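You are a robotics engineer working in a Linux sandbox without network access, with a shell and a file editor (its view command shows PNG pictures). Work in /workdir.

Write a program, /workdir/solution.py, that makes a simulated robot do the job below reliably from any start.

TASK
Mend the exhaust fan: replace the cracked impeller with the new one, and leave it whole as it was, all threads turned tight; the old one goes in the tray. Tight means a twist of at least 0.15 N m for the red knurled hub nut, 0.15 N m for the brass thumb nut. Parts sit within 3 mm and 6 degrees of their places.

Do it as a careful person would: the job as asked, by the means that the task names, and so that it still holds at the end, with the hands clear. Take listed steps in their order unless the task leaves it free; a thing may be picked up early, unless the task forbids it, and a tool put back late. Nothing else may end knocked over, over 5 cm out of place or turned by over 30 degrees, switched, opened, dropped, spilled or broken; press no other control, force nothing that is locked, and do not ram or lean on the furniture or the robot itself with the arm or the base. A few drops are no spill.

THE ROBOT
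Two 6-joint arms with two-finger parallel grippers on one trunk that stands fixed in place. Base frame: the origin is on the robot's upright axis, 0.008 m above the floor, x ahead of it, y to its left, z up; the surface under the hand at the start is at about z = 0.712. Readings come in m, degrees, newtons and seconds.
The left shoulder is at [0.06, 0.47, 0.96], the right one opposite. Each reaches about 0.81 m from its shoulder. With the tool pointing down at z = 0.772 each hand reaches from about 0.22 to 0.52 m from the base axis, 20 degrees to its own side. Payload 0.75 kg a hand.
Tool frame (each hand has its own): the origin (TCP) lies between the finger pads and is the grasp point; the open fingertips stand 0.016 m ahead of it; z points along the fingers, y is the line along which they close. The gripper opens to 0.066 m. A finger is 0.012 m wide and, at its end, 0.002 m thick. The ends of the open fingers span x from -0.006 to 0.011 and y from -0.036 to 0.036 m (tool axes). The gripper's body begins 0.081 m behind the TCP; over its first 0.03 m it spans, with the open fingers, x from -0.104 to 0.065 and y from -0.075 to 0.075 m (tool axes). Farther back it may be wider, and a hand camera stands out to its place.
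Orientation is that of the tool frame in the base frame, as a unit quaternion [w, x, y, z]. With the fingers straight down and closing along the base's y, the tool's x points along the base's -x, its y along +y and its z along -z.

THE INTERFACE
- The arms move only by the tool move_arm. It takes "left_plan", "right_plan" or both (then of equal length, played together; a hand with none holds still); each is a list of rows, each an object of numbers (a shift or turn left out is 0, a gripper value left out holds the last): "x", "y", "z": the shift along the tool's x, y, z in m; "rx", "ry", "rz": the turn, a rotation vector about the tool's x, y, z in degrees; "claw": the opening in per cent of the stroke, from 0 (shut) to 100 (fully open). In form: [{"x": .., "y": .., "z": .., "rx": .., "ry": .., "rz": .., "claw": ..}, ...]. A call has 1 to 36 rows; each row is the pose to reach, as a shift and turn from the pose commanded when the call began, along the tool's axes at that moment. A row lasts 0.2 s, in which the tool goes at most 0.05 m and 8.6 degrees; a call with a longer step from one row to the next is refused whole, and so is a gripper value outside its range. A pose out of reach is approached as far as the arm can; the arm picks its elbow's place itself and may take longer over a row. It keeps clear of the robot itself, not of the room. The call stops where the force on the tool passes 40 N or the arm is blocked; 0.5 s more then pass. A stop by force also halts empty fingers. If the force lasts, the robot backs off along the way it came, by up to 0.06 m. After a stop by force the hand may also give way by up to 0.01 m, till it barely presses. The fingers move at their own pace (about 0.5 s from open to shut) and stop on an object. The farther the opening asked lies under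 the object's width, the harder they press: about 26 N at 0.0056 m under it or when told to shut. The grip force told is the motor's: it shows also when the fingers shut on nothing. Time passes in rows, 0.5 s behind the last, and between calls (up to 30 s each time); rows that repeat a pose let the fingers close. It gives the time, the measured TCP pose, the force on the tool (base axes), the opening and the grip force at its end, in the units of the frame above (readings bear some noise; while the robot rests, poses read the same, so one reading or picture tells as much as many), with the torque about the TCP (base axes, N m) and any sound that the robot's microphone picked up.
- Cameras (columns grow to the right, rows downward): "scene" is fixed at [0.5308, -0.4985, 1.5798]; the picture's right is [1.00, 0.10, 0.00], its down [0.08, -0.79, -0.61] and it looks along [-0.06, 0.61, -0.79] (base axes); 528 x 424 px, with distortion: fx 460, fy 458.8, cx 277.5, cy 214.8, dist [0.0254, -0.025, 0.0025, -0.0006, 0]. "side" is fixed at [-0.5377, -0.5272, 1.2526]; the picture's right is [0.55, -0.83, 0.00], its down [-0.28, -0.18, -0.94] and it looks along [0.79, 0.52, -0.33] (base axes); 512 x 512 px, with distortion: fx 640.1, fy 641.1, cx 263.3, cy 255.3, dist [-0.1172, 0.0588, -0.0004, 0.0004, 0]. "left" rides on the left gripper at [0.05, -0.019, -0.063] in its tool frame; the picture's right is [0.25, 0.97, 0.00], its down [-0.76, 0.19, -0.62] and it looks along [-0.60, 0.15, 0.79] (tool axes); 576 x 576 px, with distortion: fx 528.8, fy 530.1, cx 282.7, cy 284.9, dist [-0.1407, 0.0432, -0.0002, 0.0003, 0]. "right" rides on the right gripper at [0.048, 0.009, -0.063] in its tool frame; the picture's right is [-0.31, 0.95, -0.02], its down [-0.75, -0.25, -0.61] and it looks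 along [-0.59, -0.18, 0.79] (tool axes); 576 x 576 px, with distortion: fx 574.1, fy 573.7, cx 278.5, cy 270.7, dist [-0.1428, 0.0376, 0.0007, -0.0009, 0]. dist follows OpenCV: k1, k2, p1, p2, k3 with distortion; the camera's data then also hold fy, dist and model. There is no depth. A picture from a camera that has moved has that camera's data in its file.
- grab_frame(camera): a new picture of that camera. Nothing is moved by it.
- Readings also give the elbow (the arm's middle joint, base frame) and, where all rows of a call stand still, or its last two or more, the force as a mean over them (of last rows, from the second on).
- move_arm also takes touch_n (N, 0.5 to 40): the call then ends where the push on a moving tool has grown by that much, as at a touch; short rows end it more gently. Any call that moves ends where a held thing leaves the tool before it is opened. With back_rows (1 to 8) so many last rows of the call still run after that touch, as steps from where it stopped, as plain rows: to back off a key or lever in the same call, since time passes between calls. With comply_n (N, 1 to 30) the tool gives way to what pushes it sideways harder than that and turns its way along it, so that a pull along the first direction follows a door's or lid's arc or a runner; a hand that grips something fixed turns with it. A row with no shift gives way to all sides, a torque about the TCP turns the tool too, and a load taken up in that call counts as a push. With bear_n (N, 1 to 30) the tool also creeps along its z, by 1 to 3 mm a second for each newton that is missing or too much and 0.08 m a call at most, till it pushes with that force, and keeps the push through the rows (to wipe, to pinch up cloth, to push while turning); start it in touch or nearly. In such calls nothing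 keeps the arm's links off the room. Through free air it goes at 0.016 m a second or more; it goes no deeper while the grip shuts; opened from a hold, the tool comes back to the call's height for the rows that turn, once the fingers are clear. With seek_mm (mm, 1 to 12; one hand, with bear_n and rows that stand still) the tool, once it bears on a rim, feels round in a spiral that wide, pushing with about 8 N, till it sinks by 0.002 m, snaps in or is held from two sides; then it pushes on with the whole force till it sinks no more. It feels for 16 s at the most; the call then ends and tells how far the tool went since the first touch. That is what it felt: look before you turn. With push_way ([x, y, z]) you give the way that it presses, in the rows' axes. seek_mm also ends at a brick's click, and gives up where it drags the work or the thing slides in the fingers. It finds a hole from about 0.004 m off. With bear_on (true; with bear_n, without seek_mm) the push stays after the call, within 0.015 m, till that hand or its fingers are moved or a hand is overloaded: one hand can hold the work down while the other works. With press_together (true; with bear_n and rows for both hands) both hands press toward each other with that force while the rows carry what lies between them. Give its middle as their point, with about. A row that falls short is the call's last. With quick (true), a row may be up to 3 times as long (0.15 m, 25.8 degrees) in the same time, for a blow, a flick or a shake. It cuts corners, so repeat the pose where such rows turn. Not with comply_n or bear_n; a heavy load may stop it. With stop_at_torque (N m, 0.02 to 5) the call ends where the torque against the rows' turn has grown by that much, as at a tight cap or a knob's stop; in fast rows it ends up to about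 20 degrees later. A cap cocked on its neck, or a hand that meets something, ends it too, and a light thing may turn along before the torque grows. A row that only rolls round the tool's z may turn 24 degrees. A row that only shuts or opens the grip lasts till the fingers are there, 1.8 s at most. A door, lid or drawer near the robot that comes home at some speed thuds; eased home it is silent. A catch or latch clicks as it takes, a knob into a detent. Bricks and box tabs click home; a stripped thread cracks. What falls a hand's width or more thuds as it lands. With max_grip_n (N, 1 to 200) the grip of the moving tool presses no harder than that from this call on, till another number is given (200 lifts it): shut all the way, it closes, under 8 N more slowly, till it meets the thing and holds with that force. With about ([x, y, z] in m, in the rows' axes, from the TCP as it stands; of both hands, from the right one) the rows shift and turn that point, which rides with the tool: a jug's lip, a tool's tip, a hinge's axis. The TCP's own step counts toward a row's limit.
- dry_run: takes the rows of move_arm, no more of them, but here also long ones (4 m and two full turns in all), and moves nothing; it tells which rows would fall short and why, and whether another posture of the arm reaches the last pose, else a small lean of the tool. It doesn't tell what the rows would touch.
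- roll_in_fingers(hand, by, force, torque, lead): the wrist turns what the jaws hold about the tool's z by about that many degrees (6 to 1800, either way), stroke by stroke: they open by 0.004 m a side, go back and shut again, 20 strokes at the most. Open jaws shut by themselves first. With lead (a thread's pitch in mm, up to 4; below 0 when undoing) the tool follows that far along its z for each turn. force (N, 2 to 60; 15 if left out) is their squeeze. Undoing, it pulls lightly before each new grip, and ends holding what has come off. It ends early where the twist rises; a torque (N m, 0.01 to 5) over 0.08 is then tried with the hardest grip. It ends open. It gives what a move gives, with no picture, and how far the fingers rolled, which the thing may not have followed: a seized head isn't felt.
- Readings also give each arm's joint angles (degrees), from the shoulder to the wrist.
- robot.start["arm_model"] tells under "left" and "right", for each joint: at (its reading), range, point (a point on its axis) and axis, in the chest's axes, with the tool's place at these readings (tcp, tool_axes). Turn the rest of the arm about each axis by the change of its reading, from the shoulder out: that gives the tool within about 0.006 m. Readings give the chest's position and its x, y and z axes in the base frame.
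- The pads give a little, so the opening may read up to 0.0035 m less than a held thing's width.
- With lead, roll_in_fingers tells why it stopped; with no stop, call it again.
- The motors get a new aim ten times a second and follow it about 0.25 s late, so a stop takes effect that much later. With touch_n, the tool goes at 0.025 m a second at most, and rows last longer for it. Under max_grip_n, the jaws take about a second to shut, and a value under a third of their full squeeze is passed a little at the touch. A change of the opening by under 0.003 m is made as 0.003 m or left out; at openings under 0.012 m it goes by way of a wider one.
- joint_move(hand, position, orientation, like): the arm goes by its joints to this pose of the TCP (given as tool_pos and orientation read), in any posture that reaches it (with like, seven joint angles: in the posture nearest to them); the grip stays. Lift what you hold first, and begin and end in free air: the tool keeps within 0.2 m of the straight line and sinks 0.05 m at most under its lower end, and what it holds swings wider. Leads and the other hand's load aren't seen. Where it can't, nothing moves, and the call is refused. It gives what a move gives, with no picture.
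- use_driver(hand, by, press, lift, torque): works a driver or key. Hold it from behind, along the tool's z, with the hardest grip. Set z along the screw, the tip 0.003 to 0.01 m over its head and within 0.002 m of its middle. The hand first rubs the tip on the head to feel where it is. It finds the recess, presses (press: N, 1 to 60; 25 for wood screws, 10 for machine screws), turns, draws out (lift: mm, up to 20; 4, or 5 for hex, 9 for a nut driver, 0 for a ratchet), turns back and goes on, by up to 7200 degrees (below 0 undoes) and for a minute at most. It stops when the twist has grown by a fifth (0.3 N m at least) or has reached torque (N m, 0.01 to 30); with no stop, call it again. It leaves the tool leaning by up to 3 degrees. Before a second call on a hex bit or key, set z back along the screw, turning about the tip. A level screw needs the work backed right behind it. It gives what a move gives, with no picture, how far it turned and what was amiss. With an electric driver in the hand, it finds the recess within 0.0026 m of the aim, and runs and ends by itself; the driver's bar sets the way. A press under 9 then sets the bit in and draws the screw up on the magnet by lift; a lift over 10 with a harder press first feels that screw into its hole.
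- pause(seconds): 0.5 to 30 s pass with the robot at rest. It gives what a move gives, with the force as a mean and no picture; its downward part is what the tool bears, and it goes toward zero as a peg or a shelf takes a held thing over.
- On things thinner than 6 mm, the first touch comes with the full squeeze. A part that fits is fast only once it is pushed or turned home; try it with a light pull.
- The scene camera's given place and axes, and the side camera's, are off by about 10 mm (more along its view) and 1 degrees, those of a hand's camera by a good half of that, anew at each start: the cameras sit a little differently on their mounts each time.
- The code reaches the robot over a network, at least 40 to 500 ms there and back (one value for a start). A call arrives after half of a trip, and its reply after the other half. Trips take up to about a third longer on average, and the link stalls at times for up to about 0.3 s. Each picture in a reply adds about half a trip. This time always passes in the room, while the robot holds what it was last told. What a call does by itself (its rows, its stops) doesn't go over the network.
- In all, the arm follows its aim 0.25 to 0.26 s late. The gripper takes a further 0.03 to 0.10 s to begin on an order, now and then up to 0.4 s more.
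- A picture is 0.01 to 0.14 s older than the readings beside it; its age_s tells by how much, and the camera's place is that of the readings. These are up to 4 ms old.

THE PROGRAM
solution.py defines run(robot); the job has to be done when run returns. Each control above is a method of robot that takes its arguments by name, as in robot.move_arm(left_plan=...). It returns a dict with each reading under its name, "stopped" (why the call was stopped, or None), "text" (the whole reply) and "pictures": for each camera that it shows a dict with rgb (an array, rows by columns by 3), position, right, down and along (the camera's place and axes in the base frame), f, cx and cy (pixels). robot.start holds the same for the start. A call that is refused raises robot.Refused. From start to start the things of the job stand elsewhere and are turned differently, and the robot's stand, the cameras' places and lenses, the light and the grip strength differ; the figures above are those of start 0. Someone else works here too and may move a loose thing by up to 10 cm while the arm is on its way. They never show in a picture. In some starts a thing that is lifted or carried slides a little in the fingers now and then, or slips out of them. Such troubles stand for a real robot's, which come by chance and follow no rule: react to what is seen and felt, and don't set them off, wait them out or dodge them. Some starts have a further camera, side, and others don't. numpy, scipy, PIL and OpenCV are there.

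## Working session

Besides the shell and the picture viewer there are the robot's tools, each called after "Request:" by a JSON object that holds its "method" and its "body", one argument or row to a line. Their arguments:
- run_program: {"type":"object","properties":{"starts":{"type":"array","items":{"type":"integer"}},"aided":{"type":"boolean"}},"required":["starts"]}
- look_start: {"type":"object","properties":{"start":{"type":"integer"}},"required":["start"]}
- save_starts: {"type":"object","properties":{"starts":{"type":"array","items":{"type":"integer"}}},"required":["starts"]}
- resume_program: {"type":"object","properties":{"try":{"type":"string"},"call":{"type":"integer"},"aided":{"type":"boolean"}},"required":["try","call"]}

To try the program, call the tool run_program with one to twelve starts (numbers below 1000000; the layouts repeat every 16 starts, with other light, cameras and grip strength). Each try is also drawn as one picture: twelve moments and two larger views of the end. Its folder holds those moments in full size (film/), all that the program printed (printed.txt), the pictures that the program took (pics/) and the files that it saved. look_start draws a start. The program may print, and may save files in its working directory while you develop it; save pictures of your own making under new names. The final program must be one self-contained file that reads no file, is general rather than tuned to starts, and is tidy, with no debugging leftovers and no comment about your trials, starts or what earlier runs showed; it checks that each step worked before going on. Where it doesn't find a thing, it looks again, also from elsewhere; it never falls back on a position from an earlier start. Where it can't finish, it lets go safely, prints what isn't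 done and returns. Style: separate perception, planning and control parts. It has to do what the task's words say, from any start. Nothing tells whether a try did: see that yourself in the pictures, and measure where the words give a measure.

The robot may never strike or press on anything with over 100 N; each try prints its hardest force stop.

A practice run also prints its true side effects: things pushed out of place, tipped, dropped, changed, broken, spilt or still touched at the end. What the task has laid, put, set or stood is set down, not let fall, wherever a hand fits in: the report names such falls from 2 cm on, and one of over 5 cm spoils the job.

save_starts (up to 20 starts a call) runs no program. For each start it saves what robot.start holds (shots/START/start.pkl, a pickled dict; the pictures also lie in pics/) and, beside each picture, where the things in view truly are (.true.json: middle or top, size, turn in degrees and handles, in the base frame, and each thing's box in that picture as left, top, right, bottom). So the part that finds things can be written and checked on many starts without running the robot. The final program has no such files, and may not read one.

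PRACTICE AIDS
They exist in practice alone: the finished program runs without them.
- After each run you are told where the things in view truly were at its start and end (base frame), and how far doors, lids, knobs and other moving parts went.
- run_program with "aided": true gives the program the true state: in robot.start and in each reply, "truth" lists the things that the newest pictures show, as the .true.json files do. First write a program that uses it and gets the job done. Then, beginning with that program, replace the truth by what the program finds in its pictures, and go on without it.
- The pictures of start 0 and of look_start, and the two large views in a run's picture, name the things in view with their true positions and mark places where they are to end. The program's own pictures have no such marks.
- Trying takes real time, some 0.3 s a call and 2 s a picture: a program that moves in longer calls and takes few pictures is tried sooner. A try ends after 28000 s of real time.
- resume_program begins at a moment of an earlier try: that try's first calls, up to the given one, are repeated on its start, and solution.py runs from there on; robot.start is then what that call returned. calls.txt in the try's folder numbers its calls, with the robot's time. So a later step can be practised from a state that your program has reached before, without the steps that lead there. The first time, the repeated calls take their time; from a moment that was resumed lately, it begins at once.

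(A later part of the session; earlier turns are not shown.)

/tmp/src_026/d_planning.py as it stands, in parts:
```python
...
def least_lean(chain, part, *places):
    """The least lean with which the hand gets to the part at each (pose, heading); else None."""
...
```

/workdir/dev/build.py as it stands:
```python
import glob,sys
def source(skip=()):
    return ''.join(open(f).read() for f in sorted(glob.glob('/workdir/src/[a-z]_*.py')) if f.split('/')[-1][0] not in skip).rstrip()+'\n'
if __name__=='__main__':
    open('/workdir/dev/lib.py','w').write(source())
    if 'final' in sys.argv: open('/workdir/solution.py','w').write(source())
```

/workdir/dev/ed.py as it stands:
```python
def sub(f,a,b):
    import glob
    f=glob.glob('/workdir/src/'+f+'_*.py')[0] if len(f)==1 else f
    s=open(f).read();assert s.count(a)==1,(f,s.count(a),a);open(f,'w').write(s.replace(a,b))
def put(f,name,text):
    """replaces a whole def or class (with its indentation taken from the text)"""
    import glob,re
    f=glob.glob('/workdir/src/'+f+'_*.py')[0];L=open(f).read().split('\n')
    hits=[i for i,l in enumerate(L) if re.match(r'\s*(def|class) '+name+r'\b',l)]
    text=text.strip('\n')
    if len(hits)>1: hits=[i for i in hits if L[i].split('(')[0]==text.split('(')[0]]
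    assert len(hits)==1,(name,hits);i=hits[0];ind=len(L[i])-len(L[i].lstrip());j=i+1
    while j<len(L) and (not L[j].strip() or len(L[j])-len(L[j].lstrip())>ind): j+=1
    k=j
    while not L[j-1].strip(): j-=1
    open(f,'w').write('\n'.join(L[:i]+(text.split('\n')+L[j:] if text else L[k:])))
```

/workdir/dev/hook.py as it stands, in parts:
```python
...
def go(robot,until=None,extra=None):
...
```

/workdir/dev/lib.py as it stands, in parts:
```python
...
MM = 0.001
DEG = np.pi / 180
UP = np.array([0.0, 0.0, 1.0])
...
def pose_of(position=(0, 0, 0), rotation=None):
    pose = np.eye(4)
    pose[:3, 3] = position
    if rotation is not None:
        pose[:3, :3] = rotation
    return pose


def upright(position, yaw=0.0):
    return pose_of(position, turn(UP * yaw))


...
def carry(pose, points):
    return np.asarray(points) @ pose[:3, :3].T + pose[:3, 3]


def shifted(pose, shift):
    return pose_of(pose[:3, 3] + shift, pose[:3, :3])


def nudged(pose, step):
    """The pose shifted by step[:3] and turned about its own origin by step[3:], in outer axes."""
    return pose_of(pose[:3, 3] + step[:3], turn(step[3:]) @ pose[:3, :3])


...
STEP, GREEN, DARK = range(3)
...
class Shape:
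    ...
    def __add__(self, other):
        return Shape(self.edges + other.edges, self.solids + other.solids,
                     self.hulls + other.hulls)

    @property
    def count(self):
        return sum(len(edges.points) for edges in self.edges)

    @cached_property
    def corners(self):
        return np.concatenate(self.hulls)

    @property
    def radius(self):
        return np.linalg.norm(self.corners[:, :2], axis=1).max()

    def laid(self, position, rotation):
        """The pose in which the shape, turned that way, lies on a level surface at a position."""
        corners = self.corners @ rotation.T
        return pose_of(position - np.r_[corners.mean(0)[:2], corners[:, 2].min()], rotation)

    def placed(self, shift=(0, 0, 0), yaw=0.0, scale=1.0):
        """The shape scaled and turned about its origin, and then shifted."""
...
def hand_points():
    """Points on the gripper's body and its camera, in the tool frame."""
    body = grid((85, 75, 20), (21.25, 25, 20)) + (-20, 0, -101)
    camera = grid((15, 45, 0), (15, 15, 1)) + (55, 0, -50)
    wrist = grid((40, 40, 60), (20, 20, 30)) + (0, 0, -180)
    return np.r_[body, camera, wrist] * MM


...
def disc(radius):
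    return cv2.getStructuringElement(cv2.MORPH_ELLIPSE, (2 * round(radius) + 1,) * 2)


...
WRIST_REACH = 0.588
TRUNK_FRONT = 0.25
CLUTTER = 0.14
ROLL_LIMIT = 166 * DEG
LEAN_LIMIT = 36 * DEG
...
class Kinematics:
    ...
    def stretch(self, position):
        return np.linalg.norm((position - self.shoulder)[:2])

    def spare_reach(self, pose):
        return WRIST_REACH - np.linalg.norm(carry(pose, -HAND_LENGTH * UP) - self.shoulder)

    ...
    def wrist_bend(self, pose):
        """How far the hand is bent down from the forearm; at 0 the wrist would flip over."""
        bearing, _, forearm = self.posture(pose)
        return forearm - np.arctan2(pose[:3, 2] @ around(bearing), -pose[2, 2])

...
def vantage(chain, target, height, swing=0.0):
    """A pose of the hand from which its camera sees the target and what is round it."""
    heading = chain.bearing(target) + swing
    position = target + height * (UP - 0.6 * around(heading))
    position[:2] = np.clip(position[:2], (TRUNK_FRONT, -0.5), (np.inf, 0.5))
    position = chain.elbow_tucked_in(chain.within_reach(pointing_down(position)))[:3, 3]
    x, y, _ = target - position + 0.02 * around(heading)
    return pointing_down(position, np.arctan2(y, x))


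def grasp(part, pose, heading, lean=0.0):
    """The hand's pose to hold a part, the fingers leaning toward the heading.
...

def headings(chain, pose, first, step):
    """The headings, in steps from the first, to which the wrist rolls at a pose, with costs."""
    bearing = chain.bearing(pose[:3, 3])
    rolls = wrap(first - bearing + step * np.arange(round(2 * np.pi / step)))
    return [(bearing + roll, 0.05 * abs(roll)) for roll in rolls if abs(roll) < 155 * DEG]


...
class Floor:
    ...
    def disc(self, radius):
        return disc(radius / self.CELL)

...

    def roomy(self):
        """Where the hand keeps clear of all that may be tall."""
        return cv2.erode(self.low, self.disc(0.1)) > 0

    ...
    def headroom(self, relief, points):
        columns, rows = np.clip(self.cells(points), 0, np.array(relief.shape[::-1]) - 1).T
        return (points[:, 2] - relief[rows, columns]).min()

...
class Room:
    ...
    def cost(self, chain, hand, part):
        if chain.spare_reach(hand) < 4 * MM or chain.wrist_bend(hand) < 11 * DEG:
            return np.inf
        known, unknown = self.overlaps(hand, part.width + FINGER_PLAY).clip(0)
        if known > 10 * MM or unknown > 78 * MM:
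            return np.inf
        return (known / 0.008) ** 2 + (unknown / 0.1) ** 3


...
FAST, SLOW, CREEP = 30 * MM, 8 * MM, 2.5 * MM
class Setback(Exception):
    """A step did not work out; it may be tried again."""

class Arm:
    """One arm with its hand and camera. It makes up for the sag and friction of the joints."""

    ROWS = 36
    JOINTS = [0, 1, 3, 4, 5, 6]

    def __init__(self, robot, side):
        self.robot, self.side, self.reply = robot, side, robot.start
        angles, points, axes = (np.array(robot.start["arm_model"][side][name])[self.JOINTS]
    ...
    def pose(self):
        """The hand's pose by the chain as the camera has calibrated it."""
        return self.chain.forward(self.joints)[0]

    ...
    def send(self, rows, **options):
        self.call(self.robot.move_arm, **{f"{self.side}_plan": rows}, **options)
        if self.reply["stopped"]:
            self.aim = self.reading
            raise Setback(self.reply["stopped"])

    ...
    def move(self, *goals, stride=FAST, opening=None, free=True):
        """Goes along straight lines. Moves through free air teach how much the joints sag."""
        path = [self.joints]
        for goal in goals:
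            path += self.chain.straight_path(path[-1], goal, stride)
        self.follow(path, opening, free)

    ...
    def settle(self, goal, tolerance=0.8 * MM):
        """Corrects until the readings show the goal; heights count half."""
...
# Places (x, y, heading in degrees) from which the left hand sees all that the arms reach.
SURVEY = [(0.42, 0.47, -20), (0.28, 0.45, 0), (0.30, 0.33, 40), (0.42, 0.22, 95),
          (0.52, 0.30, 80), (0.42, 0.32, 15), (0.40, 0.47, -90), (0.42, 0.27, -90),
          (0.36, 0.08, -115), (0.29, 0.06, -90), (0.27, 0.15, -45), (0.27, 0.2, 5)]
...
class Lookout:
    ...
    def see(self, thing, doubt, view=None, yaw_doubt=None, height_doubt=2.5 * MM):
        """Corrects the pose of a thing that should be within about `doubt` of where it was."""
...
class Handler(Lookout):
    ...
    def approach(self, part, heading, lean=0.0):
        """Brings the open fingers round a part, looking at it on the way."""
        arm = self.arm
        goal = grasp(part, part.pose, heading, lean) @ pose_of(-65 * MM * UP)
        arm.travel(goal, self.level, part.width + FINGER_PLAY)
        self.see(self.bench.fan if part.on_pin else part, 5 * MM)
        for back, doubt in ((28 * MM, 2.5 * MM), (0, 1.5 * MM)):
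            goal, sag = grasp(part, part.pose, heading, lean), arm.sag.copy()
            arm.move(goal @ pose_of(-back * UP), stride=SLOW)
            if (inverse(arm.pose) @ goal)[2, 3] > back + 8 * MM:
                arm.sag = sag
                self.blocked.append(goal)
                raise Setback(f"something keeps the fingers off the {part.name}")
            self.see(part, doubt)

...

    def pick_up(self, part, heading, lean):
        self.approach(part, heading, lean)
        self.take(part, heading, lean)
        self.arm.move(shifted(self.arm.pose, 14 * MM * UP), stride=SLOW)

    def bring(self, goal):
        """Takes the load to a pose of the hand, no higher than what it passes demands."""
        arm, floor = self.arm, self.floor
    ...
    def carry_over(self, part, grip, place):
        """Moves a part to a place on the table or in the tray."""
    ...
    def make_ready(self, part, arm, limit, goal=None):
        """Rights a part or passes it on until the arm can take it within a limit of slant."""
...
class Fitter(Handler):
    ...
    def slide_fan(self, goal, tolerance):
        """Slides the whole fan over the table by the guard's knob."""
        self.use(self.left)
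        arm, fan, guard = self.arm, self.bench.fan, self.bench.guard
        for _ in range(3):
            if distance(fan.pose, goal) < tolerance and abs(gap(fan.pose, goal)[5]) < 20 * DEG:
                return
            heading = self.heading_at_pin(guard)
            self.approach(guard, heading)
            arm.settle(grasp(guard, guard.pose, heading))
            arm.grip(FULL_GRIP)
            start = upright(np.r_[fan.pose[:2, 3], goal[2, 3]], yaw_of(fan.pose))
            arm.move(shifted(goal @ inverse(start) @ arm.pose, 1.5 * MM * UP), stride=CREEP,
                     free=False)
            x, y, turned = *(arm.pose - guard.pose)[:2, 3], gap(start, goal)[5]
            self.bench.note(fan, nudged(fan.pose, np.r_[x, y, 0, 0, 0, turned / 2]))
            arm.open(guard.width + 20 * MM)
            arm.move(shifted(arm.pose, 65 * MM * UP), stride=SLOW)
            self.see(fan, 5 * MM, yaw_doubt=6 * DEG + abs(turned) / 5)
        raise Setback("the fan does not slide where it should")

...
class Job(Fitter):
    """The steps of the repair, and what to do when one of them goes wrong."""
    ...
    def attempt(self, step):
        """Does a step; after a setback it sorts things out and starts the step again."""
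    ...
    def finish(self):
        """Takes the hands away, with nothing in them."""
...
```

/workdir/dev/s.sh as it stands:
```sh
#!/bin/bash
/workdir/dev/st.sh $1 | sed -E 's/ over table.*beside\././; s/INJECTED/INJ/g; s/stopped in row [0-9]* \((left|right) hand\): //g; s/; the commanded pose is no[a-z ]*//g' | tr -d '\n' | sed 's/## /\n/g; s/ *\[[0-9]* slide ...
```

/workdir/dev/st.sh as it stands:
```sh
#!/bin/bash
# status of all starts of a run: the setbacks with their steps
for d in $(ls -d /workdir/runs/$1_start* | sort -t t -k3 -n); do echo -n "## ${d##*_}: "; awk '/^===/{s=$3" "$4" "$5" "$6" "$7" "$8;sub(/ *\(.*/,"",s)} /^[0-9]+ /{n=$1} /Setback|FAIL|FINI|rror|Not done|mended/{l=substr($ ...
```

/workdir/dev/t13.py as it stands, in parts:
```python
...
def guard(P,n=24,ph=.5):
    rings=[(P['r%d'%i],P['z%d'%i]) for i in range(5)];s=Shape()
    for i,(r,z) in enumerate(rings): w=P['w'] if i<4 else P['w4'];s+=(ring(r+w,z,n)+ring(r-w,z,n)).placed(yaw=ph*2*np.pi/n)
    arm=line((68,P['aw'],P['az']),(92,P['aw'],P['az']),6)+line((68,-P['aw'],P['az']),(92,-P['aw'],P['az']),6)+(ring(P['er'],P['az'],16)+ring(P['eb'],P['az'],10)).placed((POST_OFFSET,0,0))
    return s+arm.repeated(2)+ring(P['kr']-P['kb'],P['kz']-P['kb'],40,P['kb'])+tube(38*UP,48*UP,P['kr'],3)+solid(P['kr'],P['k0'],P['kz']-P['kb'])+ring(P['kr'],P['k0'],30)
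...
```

```bash
cd /workdir && cp -r src /tmp/src_042 && python - <<'E'
import sys;sys.path.insert(0,'dev')
from ed import *
sub('f','''SURVEY = [(0.42, 0.47, -20), (0.28, 0.45, 0), (0.30, 0.33, 40), (0.42, 0.22, 95),
          (0.52, 0.30, 80), (0.42, 0.32, 15), (0.40, 0.47, -90), (0.42, 0.27, -90),''',
'''SURVEY = [(0.42, 0.43, -15), (0.28, 0.45, 0), (0.33, 0.31, 45), (0.42, 0.22, 95),
          (0.52, 0.30, 80), (0.42, 0.32, 15), (0.40, 0.44, -90), (0.42, 0.27, -90),''')
sub('d','(TRUNK_FRONT, -0.5), (np.inf, 0.5))','(TRUNK_FRONT, -0.45), (np.inf, 0.45))')
sub('d','TRUNK_FRONT = 0.25\n','TRUNK_FRONT, TRUNK_END = 0.25, 0.57\n')
sub('d','''    def roomy(self):''','''    @cached_property
    def wall(self):
        """A relief of the wall that may stand just past the table's left end."""
        past = cv2.dilate(self.low, self.disc(36 * MM))[:, ::-1].cumsum(1)[:, ::-1] == 0
        return np.where(past & (self.points[..., 1] > TRUNK_END), np.inf, 0)

    def roomy(self):''')
sub('d','''        if chain.spare_reach(hand) < 4 * MM or chain.wrist_bend(hand) < 11 * DEG:
            return np.inf
''','''        if (chain.spare_reach(hand) < 4 * MM or chain.wrist_bend(hand) < 11 * DEG
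                or self.floor.headroom(self.floor.wall, carry(hand, hand_points())) < 0):
            return np.inf
''')
sub('d','''def headings(chain''','''def least_lean(chain, part, poses, heading):
    """The smallest lean of the fingers with which the arm gets to a part in all these poses."""
    for lean in np.arange(0, 25, 3) * DEG:
        if all(chain.spare_reach(grasp(part, pose, heading, lean)) > 8 * MM for pose in poses):
            break
    return lean


def headings(chain''')
sub('e','''class Arm:''','''class Stopped(Setback):
    """A move has ended before its goal."""


class Arm:''')
sub('e','raise Setback(self.reply["stopped"])','raise Stopped(self.reply["stopped"])')
sub('f','''                self.blocked.append(goal)
                raise Setback(f"something keeps''','''                raise Stopped(f"something keeps''')
sub('f','''    def pick_up(self, part, heading, lean):
        self.approach(part, heading, lean)
''','''    def pick_up(self, part, heading, lean):
        try:
            self.approach(part, heading, lean)
        except Stopped:
            self.blocked.append(grasp(part, part.pose, heading, lean))
            raise
''')
sub('f','''            self.approach(guard, heading)
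            arm.settle(grasp(guard, guard.pose, heading))
''','''            lean = least_lean(arm.chain, guard, (guard.pose, goal @ guard.seat), heading)
            self.approach(guard, heading, lean)
            arm.settle(grasp(guard, guard.pose, heading, lean))
''')
sub('f','''            arm.move(shifted(arm.pose, 65 * MM * UP), stride=SLOW)
            self.see(fan''','''            arm.move(arm.pose @ pose_of(-65 * MM * UP), stride=SLOW)
            self.see(fan''')
E
python dev/build.py
cat > solution.py <<'E'
import sys; sys.path.insert(0,'/workdir/dev')
from hook import *
# fan (x,y) of the layout -> shift mm, yaw, new impeller's place
PLAN={(526,205):(25,-35,-12,None),(518,178):(50,-15,0,None),(500,154):(45,-5,-10,(.5,-.03)),(360,306):(-35,10,10,None),(360,172):(-30,20,12,(.24,-.03)),
      (457,300):(60,30,14,None),(419,170):(0,-20,14,(.3,-.33)),(386,152):(-20,-35,-14,None),(482,260):(50,-20,20,(.47,-.17)),(440,273):(70,40,-25,(.5,.09)),(389,168):(-45,-10,-15,(.235,-.03)),(389,250):(-40,80,-20,None)}
def extra(job,spy):
    if spy.start['clock']>0: return
    job.attempt(job.survey);job.attempt(job.calibrate_right_arm);b=job.bench
    dx,dy,yaw,new=PLAN[min(PLAN,key=lambda k:np.linalg.norm(k-1000*np.array(T0[0][:2])))]
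    if new:
        place=upright((*new,b.table));arm=min(job.arms,key=lambda a:a.chain.stretch(place[:3,3])+a.chain.stretch(b.new.pose[:3,3]))
        job.attempt(lambda:job.carry_over(b.new,job.make_ready(b.new,arm,LEAN_LIMIT,place),place))
    goal=nudged(b.fan.pose,np.r_[dx*MM,dy*MM,0,0,0,yaw*DEG]);job.attempt(lambda:job.slide_fan(goal,8*MM));job.finish()
    fresh=Job(spy)
    for a2,a1 in zip(fresh.arms,job.arms): a2.reply,a2.joints,a2.aim=a1.reply,a1.joints,a1.aim
    job.__dict__=fresh.__dict__;print('=== STEP',spy.n,'SCRAMBLED')
T0=[]
def run(robot):
    T0.extend(t['centre'] for t in robot.start['truth'] if 'green ex' in t['name']);go(robot,extra=extra)
E
```

```text
(no output)
```

Request:
{"method": "run_program", "body": {
  "starts": [128,130,142,134,135,141,136,137,133,129,138,140],
  "aided": true
}}

```text
start 128: the program ran to its end; ended at 1909 s after 957 calls; force stops 0; side effects: none; picture: runs/043_start128/film.png
truly, at the start (base frame, m): new impeller middle [0.441, 0.078, 0.727], turned 40.0 degrees; brass collar middle [0.526, 0.205, 0.778], turned -118.0 degrees; wire guard middle [0.526, 0.205, 0.798], turned -73.0 degrees; red knurled hub nut middle [0.526, 0.205, 0.793], turned -118.0 degrees; brass thumb nut middle [0.497, 0.299, 0.785], turned -118.0 degrees; brass thumb nut middle [0.556, 0.11, 0.785], turned -118.0 degrees; cracked impeller middle [0.525, 0.202, 0.759], turned -118.0 degrees; fan scrap top [0.387, -0.118, 0.716], turned -81.0 degrees; green exhaust fan middle [0.526, 0.205, 0.753], turned -118.0 degrees; tray middle [0.387, -0.118, 0.722], turned -81.0 degrees; see-through carrier bag middle [0.59, -0.179, 0.77]; batten holder middle [0.579, -0.122, 0.733], turned -103.0 degrees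; batten holder middle [0.562, -0.188, 0.733], turned -103.0 degrees; wide yellow tape roll middle [0.636, -0.066, 0.742], turned -103.0 degrees; screw box middle [0.555, -0.259, 0.731], turned -97.0 degrees; ceiling rose middle [0.654, -0.183, 0.766], turned -102.0 degrees
truly, at the end (base frame, m): new impeller middle [0.549, 0.182, 0.759], turned 15.0 degrees; brass collar middle [0.546, 0.181, 0.778], turned -134.0 degrees; wire guard middle [0.546, 0.182, 0.798], turned -81.0 degrees; red knurled hub nut middle [0.546, 0.182, 0.793], turned -121.0 degrees; brass thumb nut middle [0.53, 0.279, 0.785], turned 64.0 degrees; brass thumb nut middle [0.561, 0.084, 0.785], turned -147.0 degrees; cracked impeller middle [0.385, -0.123, 0.731], turned -104.0 degrees; fan scrap top [0.387, -0.118, 0.716], turned -81.0 degrees; lead's lamp holder middle [0.511, -0.362, 0.729], turned 114.0 degrees; lamp holder push bar middle [0.511, -0.365, 0.729], slid to -0.003 (shut -0.003, open 0.003); holder box middle [0.555, -0.504, 0.746], turned -103.0 degrees; fan plate box middle [0.551, -0.628, 0.769], turned -52.0 degrees; screw box middle [0.555, -0.259, 0.731], turned -97.0 degrees; white cable coil middle [0.548, -0.631, 0.734], turned -102.0 degrees; white carrier bag middle [0.65, -0.59, 0.777]; green exhaust fan middle [0.546, 0.182, 0.753], turned -126.0 degrees
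truly, parts that move: lamp holder push bar slides from -3 (shut) to 3 (open) mm: -3 at the start, -3 to -3 on the way, -3 at the end

start 130: the program ran to its end; ended at 1902 s after 890 calls; force stops 0; side effects: none; picture: runs/043_start130/film.png
truly, at the start (base frame, m): new impeller middle [0.456, 0.018, 0.74], turned 78.0 degrees; brass collar middle [0.518, 0.178, 0.789], turned -106.0 degrees; wire guard middle [0.518, 0.178, 0.808], turned -61.0 degrees; red knurled hub nut middle [0.518, 0.178, 0.803], turned -106.0 degrees; brass thumb nut middle [0.471, 0.261, 0.795], turned -106.0 degrees; brass thumb nut middle [0.564, 0.096, 0.795], turned -106.0 degrees; cracked impeller middle [0.517, 0.175, 0.77], turned -106.0 degrees; fan scrap top [0.426, -0.207, 0.73], turned -99.0 degrees; tray middle [0.426, -0.207, 0.736], turned -99.0 degrees; green exhaust fan middle [0.518, 0.178, 0.765], turned -106.0 degrees; batten holder middle [0.613, -0.173, 0.746], turned -95.0 degrees; wide yellow tape roll middle [0.664, -0.11, 0.757], turned -95.0 degrees; see-through carrier bag middle [0.632, -0.229, 0.785]; batten holder middle [0.605, -0.242, 0.746], turned -95.0 degrees; ceiling rose middle [0.695, -0.225, 0.78], turned -95.0 degrees; screw box middle [0.607, -0.313, 0.744], turned -90.0 degrees
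truly, at the end (base frame, m): new impeller middle [0.56, 0.166, 0.77], turned 110.0 degrees; brass collar middle [0.561, 0.164, 0.789], turned -102.0 degrees; wire guard middle [0.561, 0.163, 0.808], turned -60.0 degrees; red knurled hub nut middle [0.561, 0.163, 0.803], turned -85.0 degrees; brass thumb nut middle [0.514, 0.246, 0.795], turned -42.0 degrees; brass thumb nut middle [0.608, 0.081, 0.795], turned 133.0 degrees; cracked impeller middle [0.423, -0.207, 0.744], turned 171.0 degrees; fan scrap top [0.426, -0.207, 0.73], turned -99.0 degrees; tray middle [0.426, -0.207, 0.736], turned -99.0 degrees; lead's lamp holder middle [0.61, -0.453, 0.743], turned 118.0 degrees; lamp holder push bar middle [0.611, -0.456, 0.742], slid to -0.003 (shut -0.003, open 0.003); screw box middle [0.607, -0.313, 0.744], turned -90.0 degrees; holder box middle [0.637, -0.556, 0.758], turned -95.0 degrees; batten holder middle [0.605, -0.242, 0.746], turned -95.0 degrees; green exhaust fan middle [0.561, 0.163, 0.765], turned -105.0 degrees; see-through carrier bag middle [0.632, -0.229, 0.785]
truly, parts that move: lamp holder push bar slides from -3 (shut) to 3 (open) mm: -3 at the start, -3 to -3 on the way, -3 at the end

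start 142: the program ran to its end; ended at 1910 s after 961 calls; force stops 0; side effects: none; picture: runs/043_start142/film.png
truly, at the start (base frame, m): new impeller middle [0.457, -0.009, 0.734], turned -110.0 degrees; brass collar middle [0.5, 0.154, 0.783], turned -119.0 degrees; wire guard middle [0.5, 0.154, 0.801], turned -74.0 degrees; red knurled hub nut middle [0.5, 0.154, 0.797], turned -119.0 degrees; brass thumb nut middle [0.474, 0.244, 0.789], turned -119.0 degrees; brass thumb nut middle [0.527, 0.063, 0.789], turned -119.0 degrees; cracked impeller middle [0.499, 0.151, 0.764], turned -119.0 degrees; fan scrap top [0.336, -0.172, 0.723], turned -104.0 degrees; tray middle [0.336, -0.172, 0.729], turned -104.0 degrees; green exhaust fan middle [0.5, 0.154, 0.758], turned -119.0 degrees; batten holder middle [0.552, -0.201, 0.742], turned -102.0 degrees; see-through carrier bag middle [0.564, -0.258, 0.778]; wide yellow tape roll middle [0.609, -0.145, 0.749], turned -103.0 degrees; batten holder middle [0.535, -0.268, 0.742], turned -102.0 degrees; ceiling rose middle [0.627, -0.263, 0.772], turned -102.0 degrees; screw box middle [0.528, -0.339, 0.737], turned -97.0 degrees
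truly, at the end (base frame, m): new impeller middle [0.537, 0.147, 0.764], turned -128.0 degrees; brass collar middle [0.539, 0.149, 0.783], turned -111.0 degrees; wire guard middle [0.538, 0.15, 0.801], turned -82.0 degrees; red knurled hub nut middle [0.539, 0.149, 0.797], turned 45.0 degrees; brass thumb nut middle [0.526, 0.243, 0.789], turned -13.0 degrees; brass thumb nut middle [0.552, 0.056, 0.789], turned 84.0 degrees; cracked impeller middle [0.328, -0.179, 0.738], turned -117.0 degrees; fan scrap top [0.336, -0.172, 0.723], turned -104.0 degrees; lead's lamp holder middle [0.476, -0.477, 0.737], turned 108.0 degrees; lamp holder push bar middle [0.477, -0.48, 0.736], slid to -0.003 (shut -0.003, open 0.003); screw box middle [0.528, -0.339, 0.737], turned -97.0 degrees; holder box middle [0.529, -0.584, 0.754], turned -102.0 degrees; batten holder middle [0.535, -0.268, 0.742], turned -102.0 degrees; tray middle [0.336, -0.172, 0.729], turned -104.0 degrees; see-through carrier bag middle [0.564, -0.257, 0.778]; ceiling rose middle [0.627, -0.263, 0.772], turned -102.0 degrees
truly, parts that move: lamp holder push bar slides from -3 (shut) to 3 (open) mm: -3 at the start, -3 to -3 on the way, -3 at the end

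start 134: the program ran to its end; ended at 1635 s after 869 calls; force stops 0; side effects: none; picture: runs/043_start134/film.png
truly, at the start (base frame, m): new impeller middle [0.318, -0.097, 0.74], turned -44.0 degrees; brass collar middle [0.36, 0.306, 0.79], turned -87.0 degrees; wire guard middle [0.36, 0.306, 0.809], turned -42.0 degrees; red knurled hub nut middle [0.36, 0.306, 0.805], turned -87.0 degrees; brass thumb nut middle [0.287, 0.372, 0.797], turned -87.0 degrees; brass thumb nut middle [0.432, 0.24, 0.797], turned -87.0 degrees; cracked impeller middle [0.36, 0.303, 0.771], turned -87.0 degrees; fan scrap top [0.327, 0.106, 0.729], turned -78.0 degrees; tray middle [0.327, 0.106, 0.734], turned -78.0 degrees; batten holder middle [0.513, -0.011, 0.747], turned -88.0 degrees; green exhaust fan middle [0.36, 0.306, 0.765], turned -87.0 degrees; see-through carrier bag middle [0.539, -0.063, 0.783]; batten holder middle [0.514, -0.08, 0.747], turned -88.0 degrees; wide yellow tape roll middle [0.554, 0.059, 0.758], turned -88.0 degrees; exhaust fan leaflet middle [0.651, 0.478, 0.858], turned -82.0 degrees; screw box middle [0.525, -0.151, 0.743], turned -83.0 degrees
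truly, at the end (base frame, m): new impeller middle [0.341, 0.325, 0.771], turned -7.0 degrees; brass collar middle [0.339, 0.326, 0.79], turned -85.0 degrees; wire guard middle [0.339, 0.326, 0.809], turned -35.0 degrees; red knurled hub nut middle [0.338, 0.326, 0.805], turned -59.0 degrees; brass thumb nut middle [0.258, 0.382, 0.797], turned 127.0 degrees; brass thumb nut middle [0.419, 0.27, 0.797], turned -82.0 degrees; cracked impeller middle [0.325, 0.104, 0.743], turned -105.0 degrees; fan scrap top [0.327, 0.106, 0.729], turned -78.0 degrees; green exhaust fan middle [0.338, 0.326, 0.765], turned -80.0 degrees; lead's lamp holder middle [0.519, -0.296, 0.742], turned 152.0 degrees; holder box middle [0.588, -0.387, 0.759], turned -88.0 degrees; exhaust fan leaflet middle [0.651, 0.478, 0.858], turned -82.0 degrees; fan plate box middle [0.616, -0.508, 0.781], turned -38.0 degrees; white cable coil middle [0.614, -0.512, 0.746], turned -88.0 degrees; tray middle [0.327, 0.106, 0.734], turned -78.0 degrees; white carrier bag middle [0.703, -0.444, 0.79]
truly, parts that move: lamp holder push bar slides from -3 (shut) to 3 (open) mm: -3 at the start, -3 to -3 on the way, -3 at the end

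start 135: the program ran to its end; ended at 1835 s after 991 calls; force stops 0; side effects: none; picture: runs/043_start135/film.png
truly, at the start (base frame, m): new impeller middle [0.298, -0.027, 0.724], turned 65.0 degrees; wire guard middle [0.36, 0.172, 0.792], turned -38.0 degrees; red knurled hub nut middle [0.36, 0.172, 0.787], turned -83.0 degrees; brass thumb nut middle [0.285, 0.23, 0.779], turned -83.0 degrees; brass thumb nut middle [0.434, 0.114, 0.779], turned -83.0 degrees; cracked impeller middle [0.36, 0.169, 0.754], turned -83.0 degrees; fan scrap top [0.234, -0.183, 0.715], turned -117.0 degrees; wide yellow tape roll middle [0.494, -0.097, 0.739], turned -97.0 degrees; see-through carrier bag middle [0.459, -0.215, 0.769]; batten holder middle [0.442, -0.159, 0.731], turned -97.0 degrees; green exhaust fan middle [0.36, 0.172, 0.749], turned -83.0 degrees; ceiling rose middle [0.522, -0.213, 0.765], turned -97.0 degrees; tray middle [0.234, -0.183, 0.721], turned -117.0 degrees; batten holder middle [0.432, -0.228, 0.731], turned -97.0 degrees; ceiling rose middle [0.548, -0.147, 0.727], turned -97.0 degrees; junction box middle [0.528, -0.217, 0.73], turned -117.0 degrees
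truly, at the end (base frame, m): new impeller middle [0.334, 0.196, 0.754], turned 70.0 degrees; brass collar middle [0.333, 0.193, 0.773], turned -67.0 degrees; wire guard middle [0.334, 0.193, 0.792], turned -28.0 degrees; red knurled hub nut middle [0.333, 0.193, 0.787], turned 59.0 degrees; brass thumb nut middle [0.25, 0.237, 0.779], turned -31.0 degrees; brass thumb nut middle [0.416, 0.149, 0.779], turned 124.0 degrees; cracked impeller middle [0.233, -0.179, 0.729], turned 176.0 degrees; fan scrap top [0.234, -0.183, 0.715], turned -117.0 degrees; lead's lamp holder middle [0.421, -0.425, 0.727], turned 112.0 degrees; lamp holder push bar middle [0.422, -0.428, 0.727], slid to -0.003 (shut -0.003, open 0.003); holder box middle [0.456, -0.543, 0.742], turned -97.0 degrees; screw box middle [0.431, -0.299, 0.727], turned -92.0 degrees; green lead middle [0.594, -0.415, 0.766]; drill bit box middle [0.561, -0.4, 0.734], turned -97.0 degrees; see-through carrier bag middle [0.459, -0.215, 0.769]; batten holder middle [0.432, -0.228, 0.731], turned -97.0 degrees
truly, parts that move: lamp holder push bar slides from -3 (shut) to 3 (open) mm: -3 at the start, -3 to -3 on the way, -3 at the end

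start 141: the program ran to its end; ended at 1673 s after 911 calls; force stops 0; side effects: fan frame was pushed out of place; picture: runs/043_start141/film.png
truly, at the start (base frame, m): new impeller middle [0.414, 0.111, 0.731], turned -83.0 degrees; brass collar middle [0.457, 0.3, 0.78], turned -73.0 degrees; wire guard middle [0.457, 0.3, 0.798], turned -28.0 degrees; red knurled hub nut middle [0.457, 0.3, 0.794], turned -73.0 degrees; brass thumb nut middle [0.373, 0.344, 0.786], turned -73.0 degrees; brass thumb nut middle [0.54, 0.255, 0.786], turned -73.0 degrees; cracked impeller middle [0.458, 0.297, 0.761], turned -73.0 degrees; fan scrap top [0.441, -0.054, 0.721], turned -85.0 degrees; tray middle [0.441, -0.054, 0.727], turned -85.0 degrees; green exhaust fan middle [0.457, 0.3, 0.755], turned -73.0 degrees; batten holder middle [0.616, -0.011, 0.737], turned -84.0 degrees; see-through carrier bag middle [0.644, -0.062, 0.775]; batten holder middle [0.621, -0.08, 0.737], turned -84.0 degrees; wide yellow tape roll middle [0.652, 0.061, 0.747], turned -84.0 degrees; exhaust fan leaflet middle [0.712, 0.463, 0.849], turned -85.0 degrees
truly, at the end (base frame, m): new impeller middle [0.501, 0.324, 0.761], turned -60.0 degrees; brass collar middle [0.499, 0.327, 0.78], turned -54.0 degrees; wire guard middle [0.5, 0.326, 0.798], turned -15.0 degrees; red knurled hub nut middle [0.499, 0.327, 0.794], turned 41.0 degrees; brass thumb nut middle [0.408, 0.351, 0.786], turned 143.0 degrees; brass thumb nut middle [0.591, 0.302, 0.786], turned -13.0 degrees; cracked impeller middle [0.441, -0.055, 0.735], turned -115.0 degrees; fan scrap top [0.441, -0.054, 0.721], turned -85.0 degrees; green exhaust fan middle [0.499, 0.327, 0.755],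 turned -60.0 degrees; exhaust fan leaflet middle [0.725, 0.464, 0.849], turned -88.0 degrees

start 136: the program ran to its end; ended at 1986 s after 928 calls; force stops 0; side effects: none; picture: runs/043_start136/film.png
truly, at the start (base frame, m): new impeller middle [0.361, -0.174, 0.738], turned 69.0 degrees; wire guard middle [0.419, 0.17, 0.805], turned -27.0 degrees; red knurled hub nut middle [0.419, 0.17, 0.8], turned -72.0 degrees; brass thumb nut middle [0.337, 0.213, 0.793], turned -72.0 degrees; brass thumb nut middle [0.502, 0.128, 0.793], turned -72.0 degrees; cracked impeller middle [0.42, 0.168, 0.768], turned -72.0 degrees; fan scrap top [0.378, -0.039, 0.728], turned -89.0 degrees; tray middle [0.378, -0.039, 0.734], turned -89.0 degrees; green exhaust fan middle [0.419, 0.17, 0.763], turned -72.0 degrees; batten holder middle [0.56, -0.142, 0.747], turned -90.0 degrees; wide yellow tape roll middle [0.604, -0.074, 0.753], turned -90.0 degrees; see-through carrier bag middle [0.584, -0.195, 0.783]; batten holder middle [0.558, -0.211, 0.747], turned -90.0 degrees; ceiling rose middle [0.646, -0.186, 0.779], turned -90.0 degrees; exhaust fan leaflet middle [0.784, 0.357, 0.857], turned -88.0 degrees; screw box middle [0.566, -0.282, 0.741], turned -85.0 degrees
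truly, at the end (base frame, m): new impeller middle [0.412, 0.166, 0.768], turned 74.0 degrees; brass collar middle [0.411, 0.163, 0.787], turned -71.0 degrees; wire guard middle [0.41, 0.162, 0.805], turned -24.0 degrees; red knurled hub nut middle [0.411, 0.163, 0.8], turned -91.0 degrees; brass thumb nut middle [0.325, 0.2, 0.793], turned 87.0 degrees; brass thumb nut middle [0.496, 0.126, 0.793], turned 127.0 degrees; cracked impeller middle [0.375, -0.039, 0.742], turned -115.0 degrees; fan scrap top [0.378, -0.039, 0.728], turned -89.0 degrees; lead's lamp holder middle [0.575, -0.412, 0.742], turned 123.0 degrees; lamp holder push bar middle [0.576, -0.415, 0.741], slid to -0.003 (shut -0.003, open 0.003); screw box middle [0.566, -0.282, 0.741], turned -85.0 degrees; green exhaust fan middle [0.411, 0.163, 0.763], turned -69.0 degrees; holder box middle [0.62, -0.521, 0.757], turned -90.0 degrees; batten holder middle [0.558, -0.211, 0.747], turned -90.0 degrees; see-through carrier bag middle [0.584, -0.195, 0.783]
truly, parts that move: lamp holder push bar slides from -3 (shut) to 3 (open) mm: -3 at the start, -3 to -3 on the way, -3 at the end

start 137: the program ran to its end; ended at 1617 s after 880 calls; force stops 0; side effects: none; picture: runs/043_start137/film.png
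truly, at the start (base frame, m): new impeller middle [0.308, -0.063, 0.736], turned -103.0 degrees; brass collar middle [0.386, 0.152, 0.786], turned -102.0 degrees; wire guard middle [0.386, 0.152, 0.804], turned -57.0 degrees; red knurled hub nut middle [0.386, 0.152, 0.8], turned -102.0 degrees; brass thumb nut middle [0.334, 0.232, 0.792], turned -102.0 degrees; brass thumb nut middle [0.438, 0.072, 0.792], turned -102.0 degrees; cracked impeller middle [0.386, 0.149, 0.767], turned -102.0 degrees; fan scrap top [0.253, -0.239, 0.726], turned -118.0 degrees; green exhaust fan middle [0.386, 0.152, 0.761], turned -102.0 degrees; tray middle [0.253, -0.239, 0.731], turned -118.0 degrees; wide yellow tape roll middle [0.497, -0.152, 0.754], turned -103.0 degrees; batten holder middle [0.44, -0.206, 0.743], turned -103.0 degrees; see-through carrier bag middle [0.451, -0.263, 0.778]; batten holder middle [0.423, -0.273, 0.743], turned -103.0 degrees; exhaust fan leaflet middle [0.679, 0.16, 0.855], turned -104.0 degrees; ceiling rose middle [0.514, -0.269, 0.778], turned -103.0 degrees
truly, at the end (base frame, m): new impeller middle [0.361, 0.13, 0.767], turned -108.0 degrees; brass collar middle [0.363, 0.133, 0.786], turned -117.0 degrees; wire guard middle [0.362, 0.132, 0.804], turned 118.0 degrees; red knurled hub nut middle [0.362, 0.133, 0.8], turned -166.0 degrees; brass thumb nut middle [0.317, 0.217, 0.792], turned -107.0 degrees; brass thumb nut middle [0.408, 0.049, 0.792], turned 54.0 degrees; cracked impeller middle [0.254, -0.241, 0.74], turned -114.0 degrees; fan scrap top [0.253, -0.239, 0.726], turned -118.0 degrees; lead's lamp holder middle [0.375, -0.465, 0.739], turned 131.0 degrees; lamp holder push bar middle [0.377, -0.468, 0.739], slid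 to -0.003 (shut -0.003, open 0.003); screw box middle [0.415, -0.344, 0.739], turned -97.0 degrees; holder box middle [0.414, -0.589, 0.754], turned -103.0 degrees; see-through carrier bag middle [0.451, -0.263, 0.778]; green lead middle [0.561, -0.478, 0.776]; batten holder middle [0.423, -0.273, 0.743], turned -103.0 degrees; drill bit box middle [0.533, -0.458, 0.746], turned -103.0 degrees
truly, parts that move: lamp holder push bar slides from -3 (shut) to 3 (open) mm: -3 at the start, -3 to -3 on the way, -3 at the end

start 133: the program ran to its end; ended at 1641 s after 914 calls; force stops 0; side effects: none; picture: runs/043_start133/film.png
truly, at the start (base frame, m): new impeller middle [0.439, -0.144, 0.726], turned -39.0 degrees; brass collar middle [0.482, 0.26, 0.776], turned -94.0 degrees; wire guard middle [0.482, 0.26, 0.794], turned -49.0 degrees; red knurled hub nut middle [0.482, 0.26, 0.79], turned -94.0 degrees; brass thumb nut middle [0.419, 0.333, 0.782], turned -94.0 degrees; brass thumb nut middle [0.544, 0.186, 0.782], turned -94.0 degrees; cracked impeller middle [0.481, 0.257, 0.756], turned -94.0 degrees; fan scrap top [0.442, 0.047, 0.715], turned -74.0 degrees; green exhaust fan middle [0.482, 0.26, 0.751], turned -94.0 degrees; tray middle [0.442, 0.047, 0.721], turned -74.0 degrees; exhaust fan leaflet middle [0.764, 0.415, 0.844], turned -85.0 degrees; batten holder middle [0.611, -0.082, 0.734], turned -90.0 degrees; see-through carrier bag middle [0.635, -0.135, 0.77]; wide yellow tape roll middle [0.655, -0.013, 0.743], turned -90.0 degrees; batten holder middle [0.609, -0.151, 0.734], turned -90.0 degrees; screw box middle [0.618, -0.222, 0.73], turned -85.0 degrees
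truly, at the end (base frame, m): new impeller middle [0.528, 0.241, 0.756], turned -6.0 degrees; brass collar middle [0.525, 0.241, 0.776], turned -70.0 degrees; wire guard middle [0.525, 0.241, 0.794], turned -31.0 degrees; red knurled hub nut middle [0.525, 0.241, 0.79], turned -108.0 degrees; brass thumb nut middle [0.442, 0.291, 0.782], turned -168.0 degrees; brass thumb nut middle [0.608, 0.192, 0.782], turned -22.0 degrees; cracked impeller middle [0.444, 0.044, 0.73], turned -94.0 degrees; fan scrap top [0.442, 0.047, 0.715], turned -74.0 degrees; green exhaust fan middle [0.525, 0.241, 0.751], turned -76.0 degrees; lead's lamp holder middle [0.617, -0.353, 0.728], turned 143.0 degrees; lamp holder push bar middle [0.619, -0.356, 0.728], slid to -0.003 (shut -0.003, open 0.003); holder box middle [0.673, -0.46, 0.745], turned -90.0 degrees
truly, parts that move: lamp holder push bar slides from -3 (shut) to 3 (open) mm: -3 at the start, -3 to -3 on the way, -3 at the end

start 129: the program ran to its end; ended at 1674 s after 896 calls; force stops 0; side effects: fan frame was pushed out of place; picture: runs/043_start129/film.png
truly, at the start (base frame, m): new impeller middle [0.438, 0.075, 0.736], turned 19.0 degrees; brass collar middle [0.44, 0.273, 0.787], turned -83.0 degrees; wire guard middle [0.44, 0.273, 0.807], turned -38.0 degrees; red knurled hub nut middle [0.44, 0.273, 0.802], turned -83.0 degrees; brass thumb nut middle [0.362, 0.334, 0.794], turned -83.0 degrees; brass thumb nut middle [0.517, 0.212, 0.794], turned -83.0 degrees; cracked impeller middle [0.44, 0.27, 0.768], turned -83.0 degrees; fan scrap top [0.447, -0.086, 0.726], turned -102.0 degrees; tray middle [0.447, -0.086, 0.732], turned -102.0 degrees; green exhaust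 fan middle [0.44, 0.273, 0.762], turned -83.0 degrees; batten holder middle [0.61, -0.028, 0.744], turned -84.0 degrees; see-through carrier bag middle [0.638, -0.079, 0.78]; batten holder middle [0.615, -0.097, 0.744], turned -84.0 degrees; wide yellow tape roll middle [0.646, 0.044, 0.752], turned -84.0 degrees; screw box middle [0.63, -0.167, 0.739], turned -79.0 degrees
truly, at the end (base frame, m): new impeller middle [0.495, 0.316, 0.768], turned 44.0 degrees; brass collar middle [0.492, 0.313, 0.787], turned -87.0 degrees; wire guard middle [0.493, 0.314, 0.807], turned -54.0 degrees; red knurled hub nut middle [0.492, 0.313, 0.802], turned 11.0 degrees; brass thumb nut middle [0.435, 0.394, 0.794], turned -22.0 degrees; brass thumb nut middle [0.549, 0.233, 0.794], turned 51.0 degrees; cracked impeller middle [0.448, -0.086, 0.74], turned -110.0 degrees; fan scrap top [0.447, -0.086, 0.726], turned -102.0 degrees; green exhaust fan middle [0.492, 0.313, 0.762], turned -99.0 degrees; lead's lamp holder middle [0.641, -0.298, 0.739], turned 121.0 degrees; lamp holder push bar middle [0.642, -0.301, 0.738], slid to -0.003 (shut -0.003, open 0.003)
truly, parts that move: lamp holder push bar slides from -3 (shut) to 3 (open) mm: -3 at the start, -3 to -3 on the way, -3 at the end

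start 138: the program ran to its end; ended at 1741 s after 930 calls; force stops 0; side effects: none; picture: runs/043_start138/film.png
truly, at the start (base frame, m): new impeller middle [0.277, -0.03, 0.745], turned -116.0 degrees; brass collar middle [0.389, 0.168, 0.796], turned -98.0 degrees; wire guard middle [0.389, 0.168, 0.815], turned -53.0 degrees; red knurled hub nut middle [0.389, 0.168, 0.81], turned -98.0 degrees; brass thumb nut middle [0.329, 0.246, 0.802], turned -98.0 degrees; brass thumb nut middle [0.449, 0.089, 0.802], turned -98.0 degrees; cracked impeller middle [0.389, 0.165, 0.776], turned -98.0 degrees; fan scrap top [0.264, -0.193, 0.734], turned -97.0 degrees; green exhaust fan middle [0.389, 0.168, 0.77], turned -98.0 degrees; tray middle [0.264, -0.193, 0.739], turned -97.0 degrees; wide yellow tape roll middle [0.512, -0.113, 0.76], turned -102.0 degrees; see-through carrier bag middle [0.469, -0.227, 0.788]; batten holder middle [0.456, -0.17, 0.75], turned -101.0 degrees; batten holder middle [0.44, -0.238, 0.75], turned -101.0 degrees; ceiling rose middle [0.532, -0.23, 0.786], turned -101.0 degrees; ceiling rose middle [0.562, -0.166, 0.746], turned -101.0 degrees
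truly, at the end (base frame, m): new impeller middle [0.34, 0.162, 0.776], turned -110.0 degrees; brass collar middle [0.341, 0.164, 0.796], turned -85.0 degrees; wire guard middle [0.341, 0.164, 0.815], turned -64.0 degrees; red knurled hub nut middle [0.341, 0.165, 0.81], turned 84.0 degrees; brass thumb nut middle [0.297, 0.253, 0.802], turned 59.0 degrees; brass thumb nut middle [0.385, 0.076, 0.802], turned -145.0 degrees; cracked impeller middle [0.263, -0.193, 0.748], turned -108.0 degrees; fan scrap top [0.264, -0.193, 0.734], turned -97.0 degrees; lead's lamp holder middle [0.466, -0.412, 0.747], turned 93.0 degrees; lamp holder push bar middle [0.466, -0.415, 0.746], slid to -0.003 (shut -0.003, open 0.003); holder box middle [0.441, -0.554, 0.761], turned -101.0 degrees; screw box middle [0.434, -0.309, 0.747], turned -96.0 degrees; green lead middle [0.585, -0.43, 0.784]; drill bit box middle [0.556, -0.419, 0.754], turned -101.0 degrees; see-through carrier bag middle [0.469, -0.227, 0.788]; batten holder middle [0.44, -0.238, 0.75], turned -101.0 degrees
truly, parts that move: lamp holder push bar slides from -3 (shut) to 3 (open) mm: -3 at the start, -3 to -3 on the way, -3 at the end

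start 140: the program ran to its end; ended at 3570 s after 1699 calls; force stops 0; side effects: fan frame was pushed out of place; picture: runs/043_start140/film.png
truly, at the start (base frame, m): new impeller middle [0.35, 0.071, 0.727], turned 52.0 degrees; brass collar middle [0.389, 0.25, 0.776], turned -82.0 degrees; wire guard middle [0.389, 0.25, 0.795], turned -37.0 degrees; red knurled hub nut middle [0.389, 0.25, 0.79], turned -82.0 degrees; brass thumb nut middle [0.312, 0.308, 0.782], turned -82.0 degrees; brass thumb nut middle [0.466, 0.192, 0.782], turned -82.0 degrees; cracked impeller middle [0.389, 0.247, 0.757], turned -82.0 degrees; fan scrap top [0.377, -0.1, 0.716], turned -104.0 degrees; tray middle [0.377, -0.1, 0.722], turned -104.0 degrees; green exhaust fan middle [0.389, 0.25, 0.751], turned -82.0 degrees; see-through carrier bag middle [0.575, -0.1, 0.771]; batten holder middle [0.549, -0.048, 0.733], turned -88.0 degrees; wide yellow tape roll middle [0.59, 0.021, 0.743], turned -88.0 degrees; batten holder middle [0.55, -0.117, 0.733], turned -88.0 degrees; ceiling rose middle [0.637, -0.088, 0.766], turned -88.0 degrees; screw box middle [0.561, -0.188, 0.731], turned -83.0 degrees
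truly, at the end (base frame, m): new impeller middle [0.339, 0.337, 0.757], turned 42.0 degrees; brass collar middle [0.337, 0.334, 0.776], turned -97.0 degrees; wire guard middle [0.338, 0.335, 0.795], turned -57.0 degrees; red knurled hub nut middle [0.337, 0.335, 0.791], turned -161.0 degrees; brass thumb nut middle [0.405, 0.529, 0.724], turned 161.0 degrees; brass thumb nut middle [0.39, 0.255, 0.782], turned -45.0 degrees; cracked impeller middle [0.38, -0.098, 0.73], turned 168.0 degrees; fan scrap top [0.377, -0.1, 0.716], turned -104.0 degrees; green exhaust fan middle [0.337, 0.335, 0.751], turned -101.0 degrees; lead's lamp holder middle [0.54, -0.334, 0.729], turned 138.0 degrees; lamp holder push bar middle [0.542, -0.337, 0.729], slid to -0.003 (shut -0.003, open 0.003); holder box middle [0.625, -0.424, 0.744], turned -88.0 degrees; fan plate box middle [0.65, -0.549, 0.768], turned -41.0 degrees; screw box middle [0.561, -0.188, 0.731], turned -83.0 degrees; exhaust fan leaflet middle [0.713, 0.333, 0.845], turned -103.0 degrees; white cable coil middle [0.652, -0.551, 0.733], turned -89.0 degrees
truly, parts that move: lamp holder push bar slides from -3 (shut) to 3 (open) mm: -3 at the start, -3 to -3 on the way, -3 at the end
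```

```bash
cd /workdir && dev/s.sh 043 2>&1 | cut -c1-400 | head -80
```

```text
start128:   [427 fit the new impeller] @430 the new impeller is not where it was.  [655 fit the guard] @665 the held thing left the tool OK
start129: OK
start130: OK
start133:   [519 fit the collar] @524 the collar is not where it was. OK
start134: OK
start135:  @64 the held thing left the tool OK
start136: OK
start137:   [420 fit the new impeller] @425 the new impeller is not where it was. OK
start138:  @65 the new impeller is not where it was. @86 the hand does not get there. OK
start140:   [129 take off the near thumb] @194 the held thing left the tool  [493 fit the collar] @498 the collar is not where it was.  [761 fit the near thumb nut] @881 the near thumb nut cannot be taken as it lies.+++ @1360 the held thing left the tool@1494 the near thumb nut cannot be taken as it lies.+ @1695 the near thumb nut is not where it was. @1695 FAILED fit the near thumb nut
start141: OK
start142:   [144 bring the fan within reach] @147 something keeps the fingers off the guard.  [512 lay the cracked impeller in] @538 the cracked impeller is not where it was. OK
```

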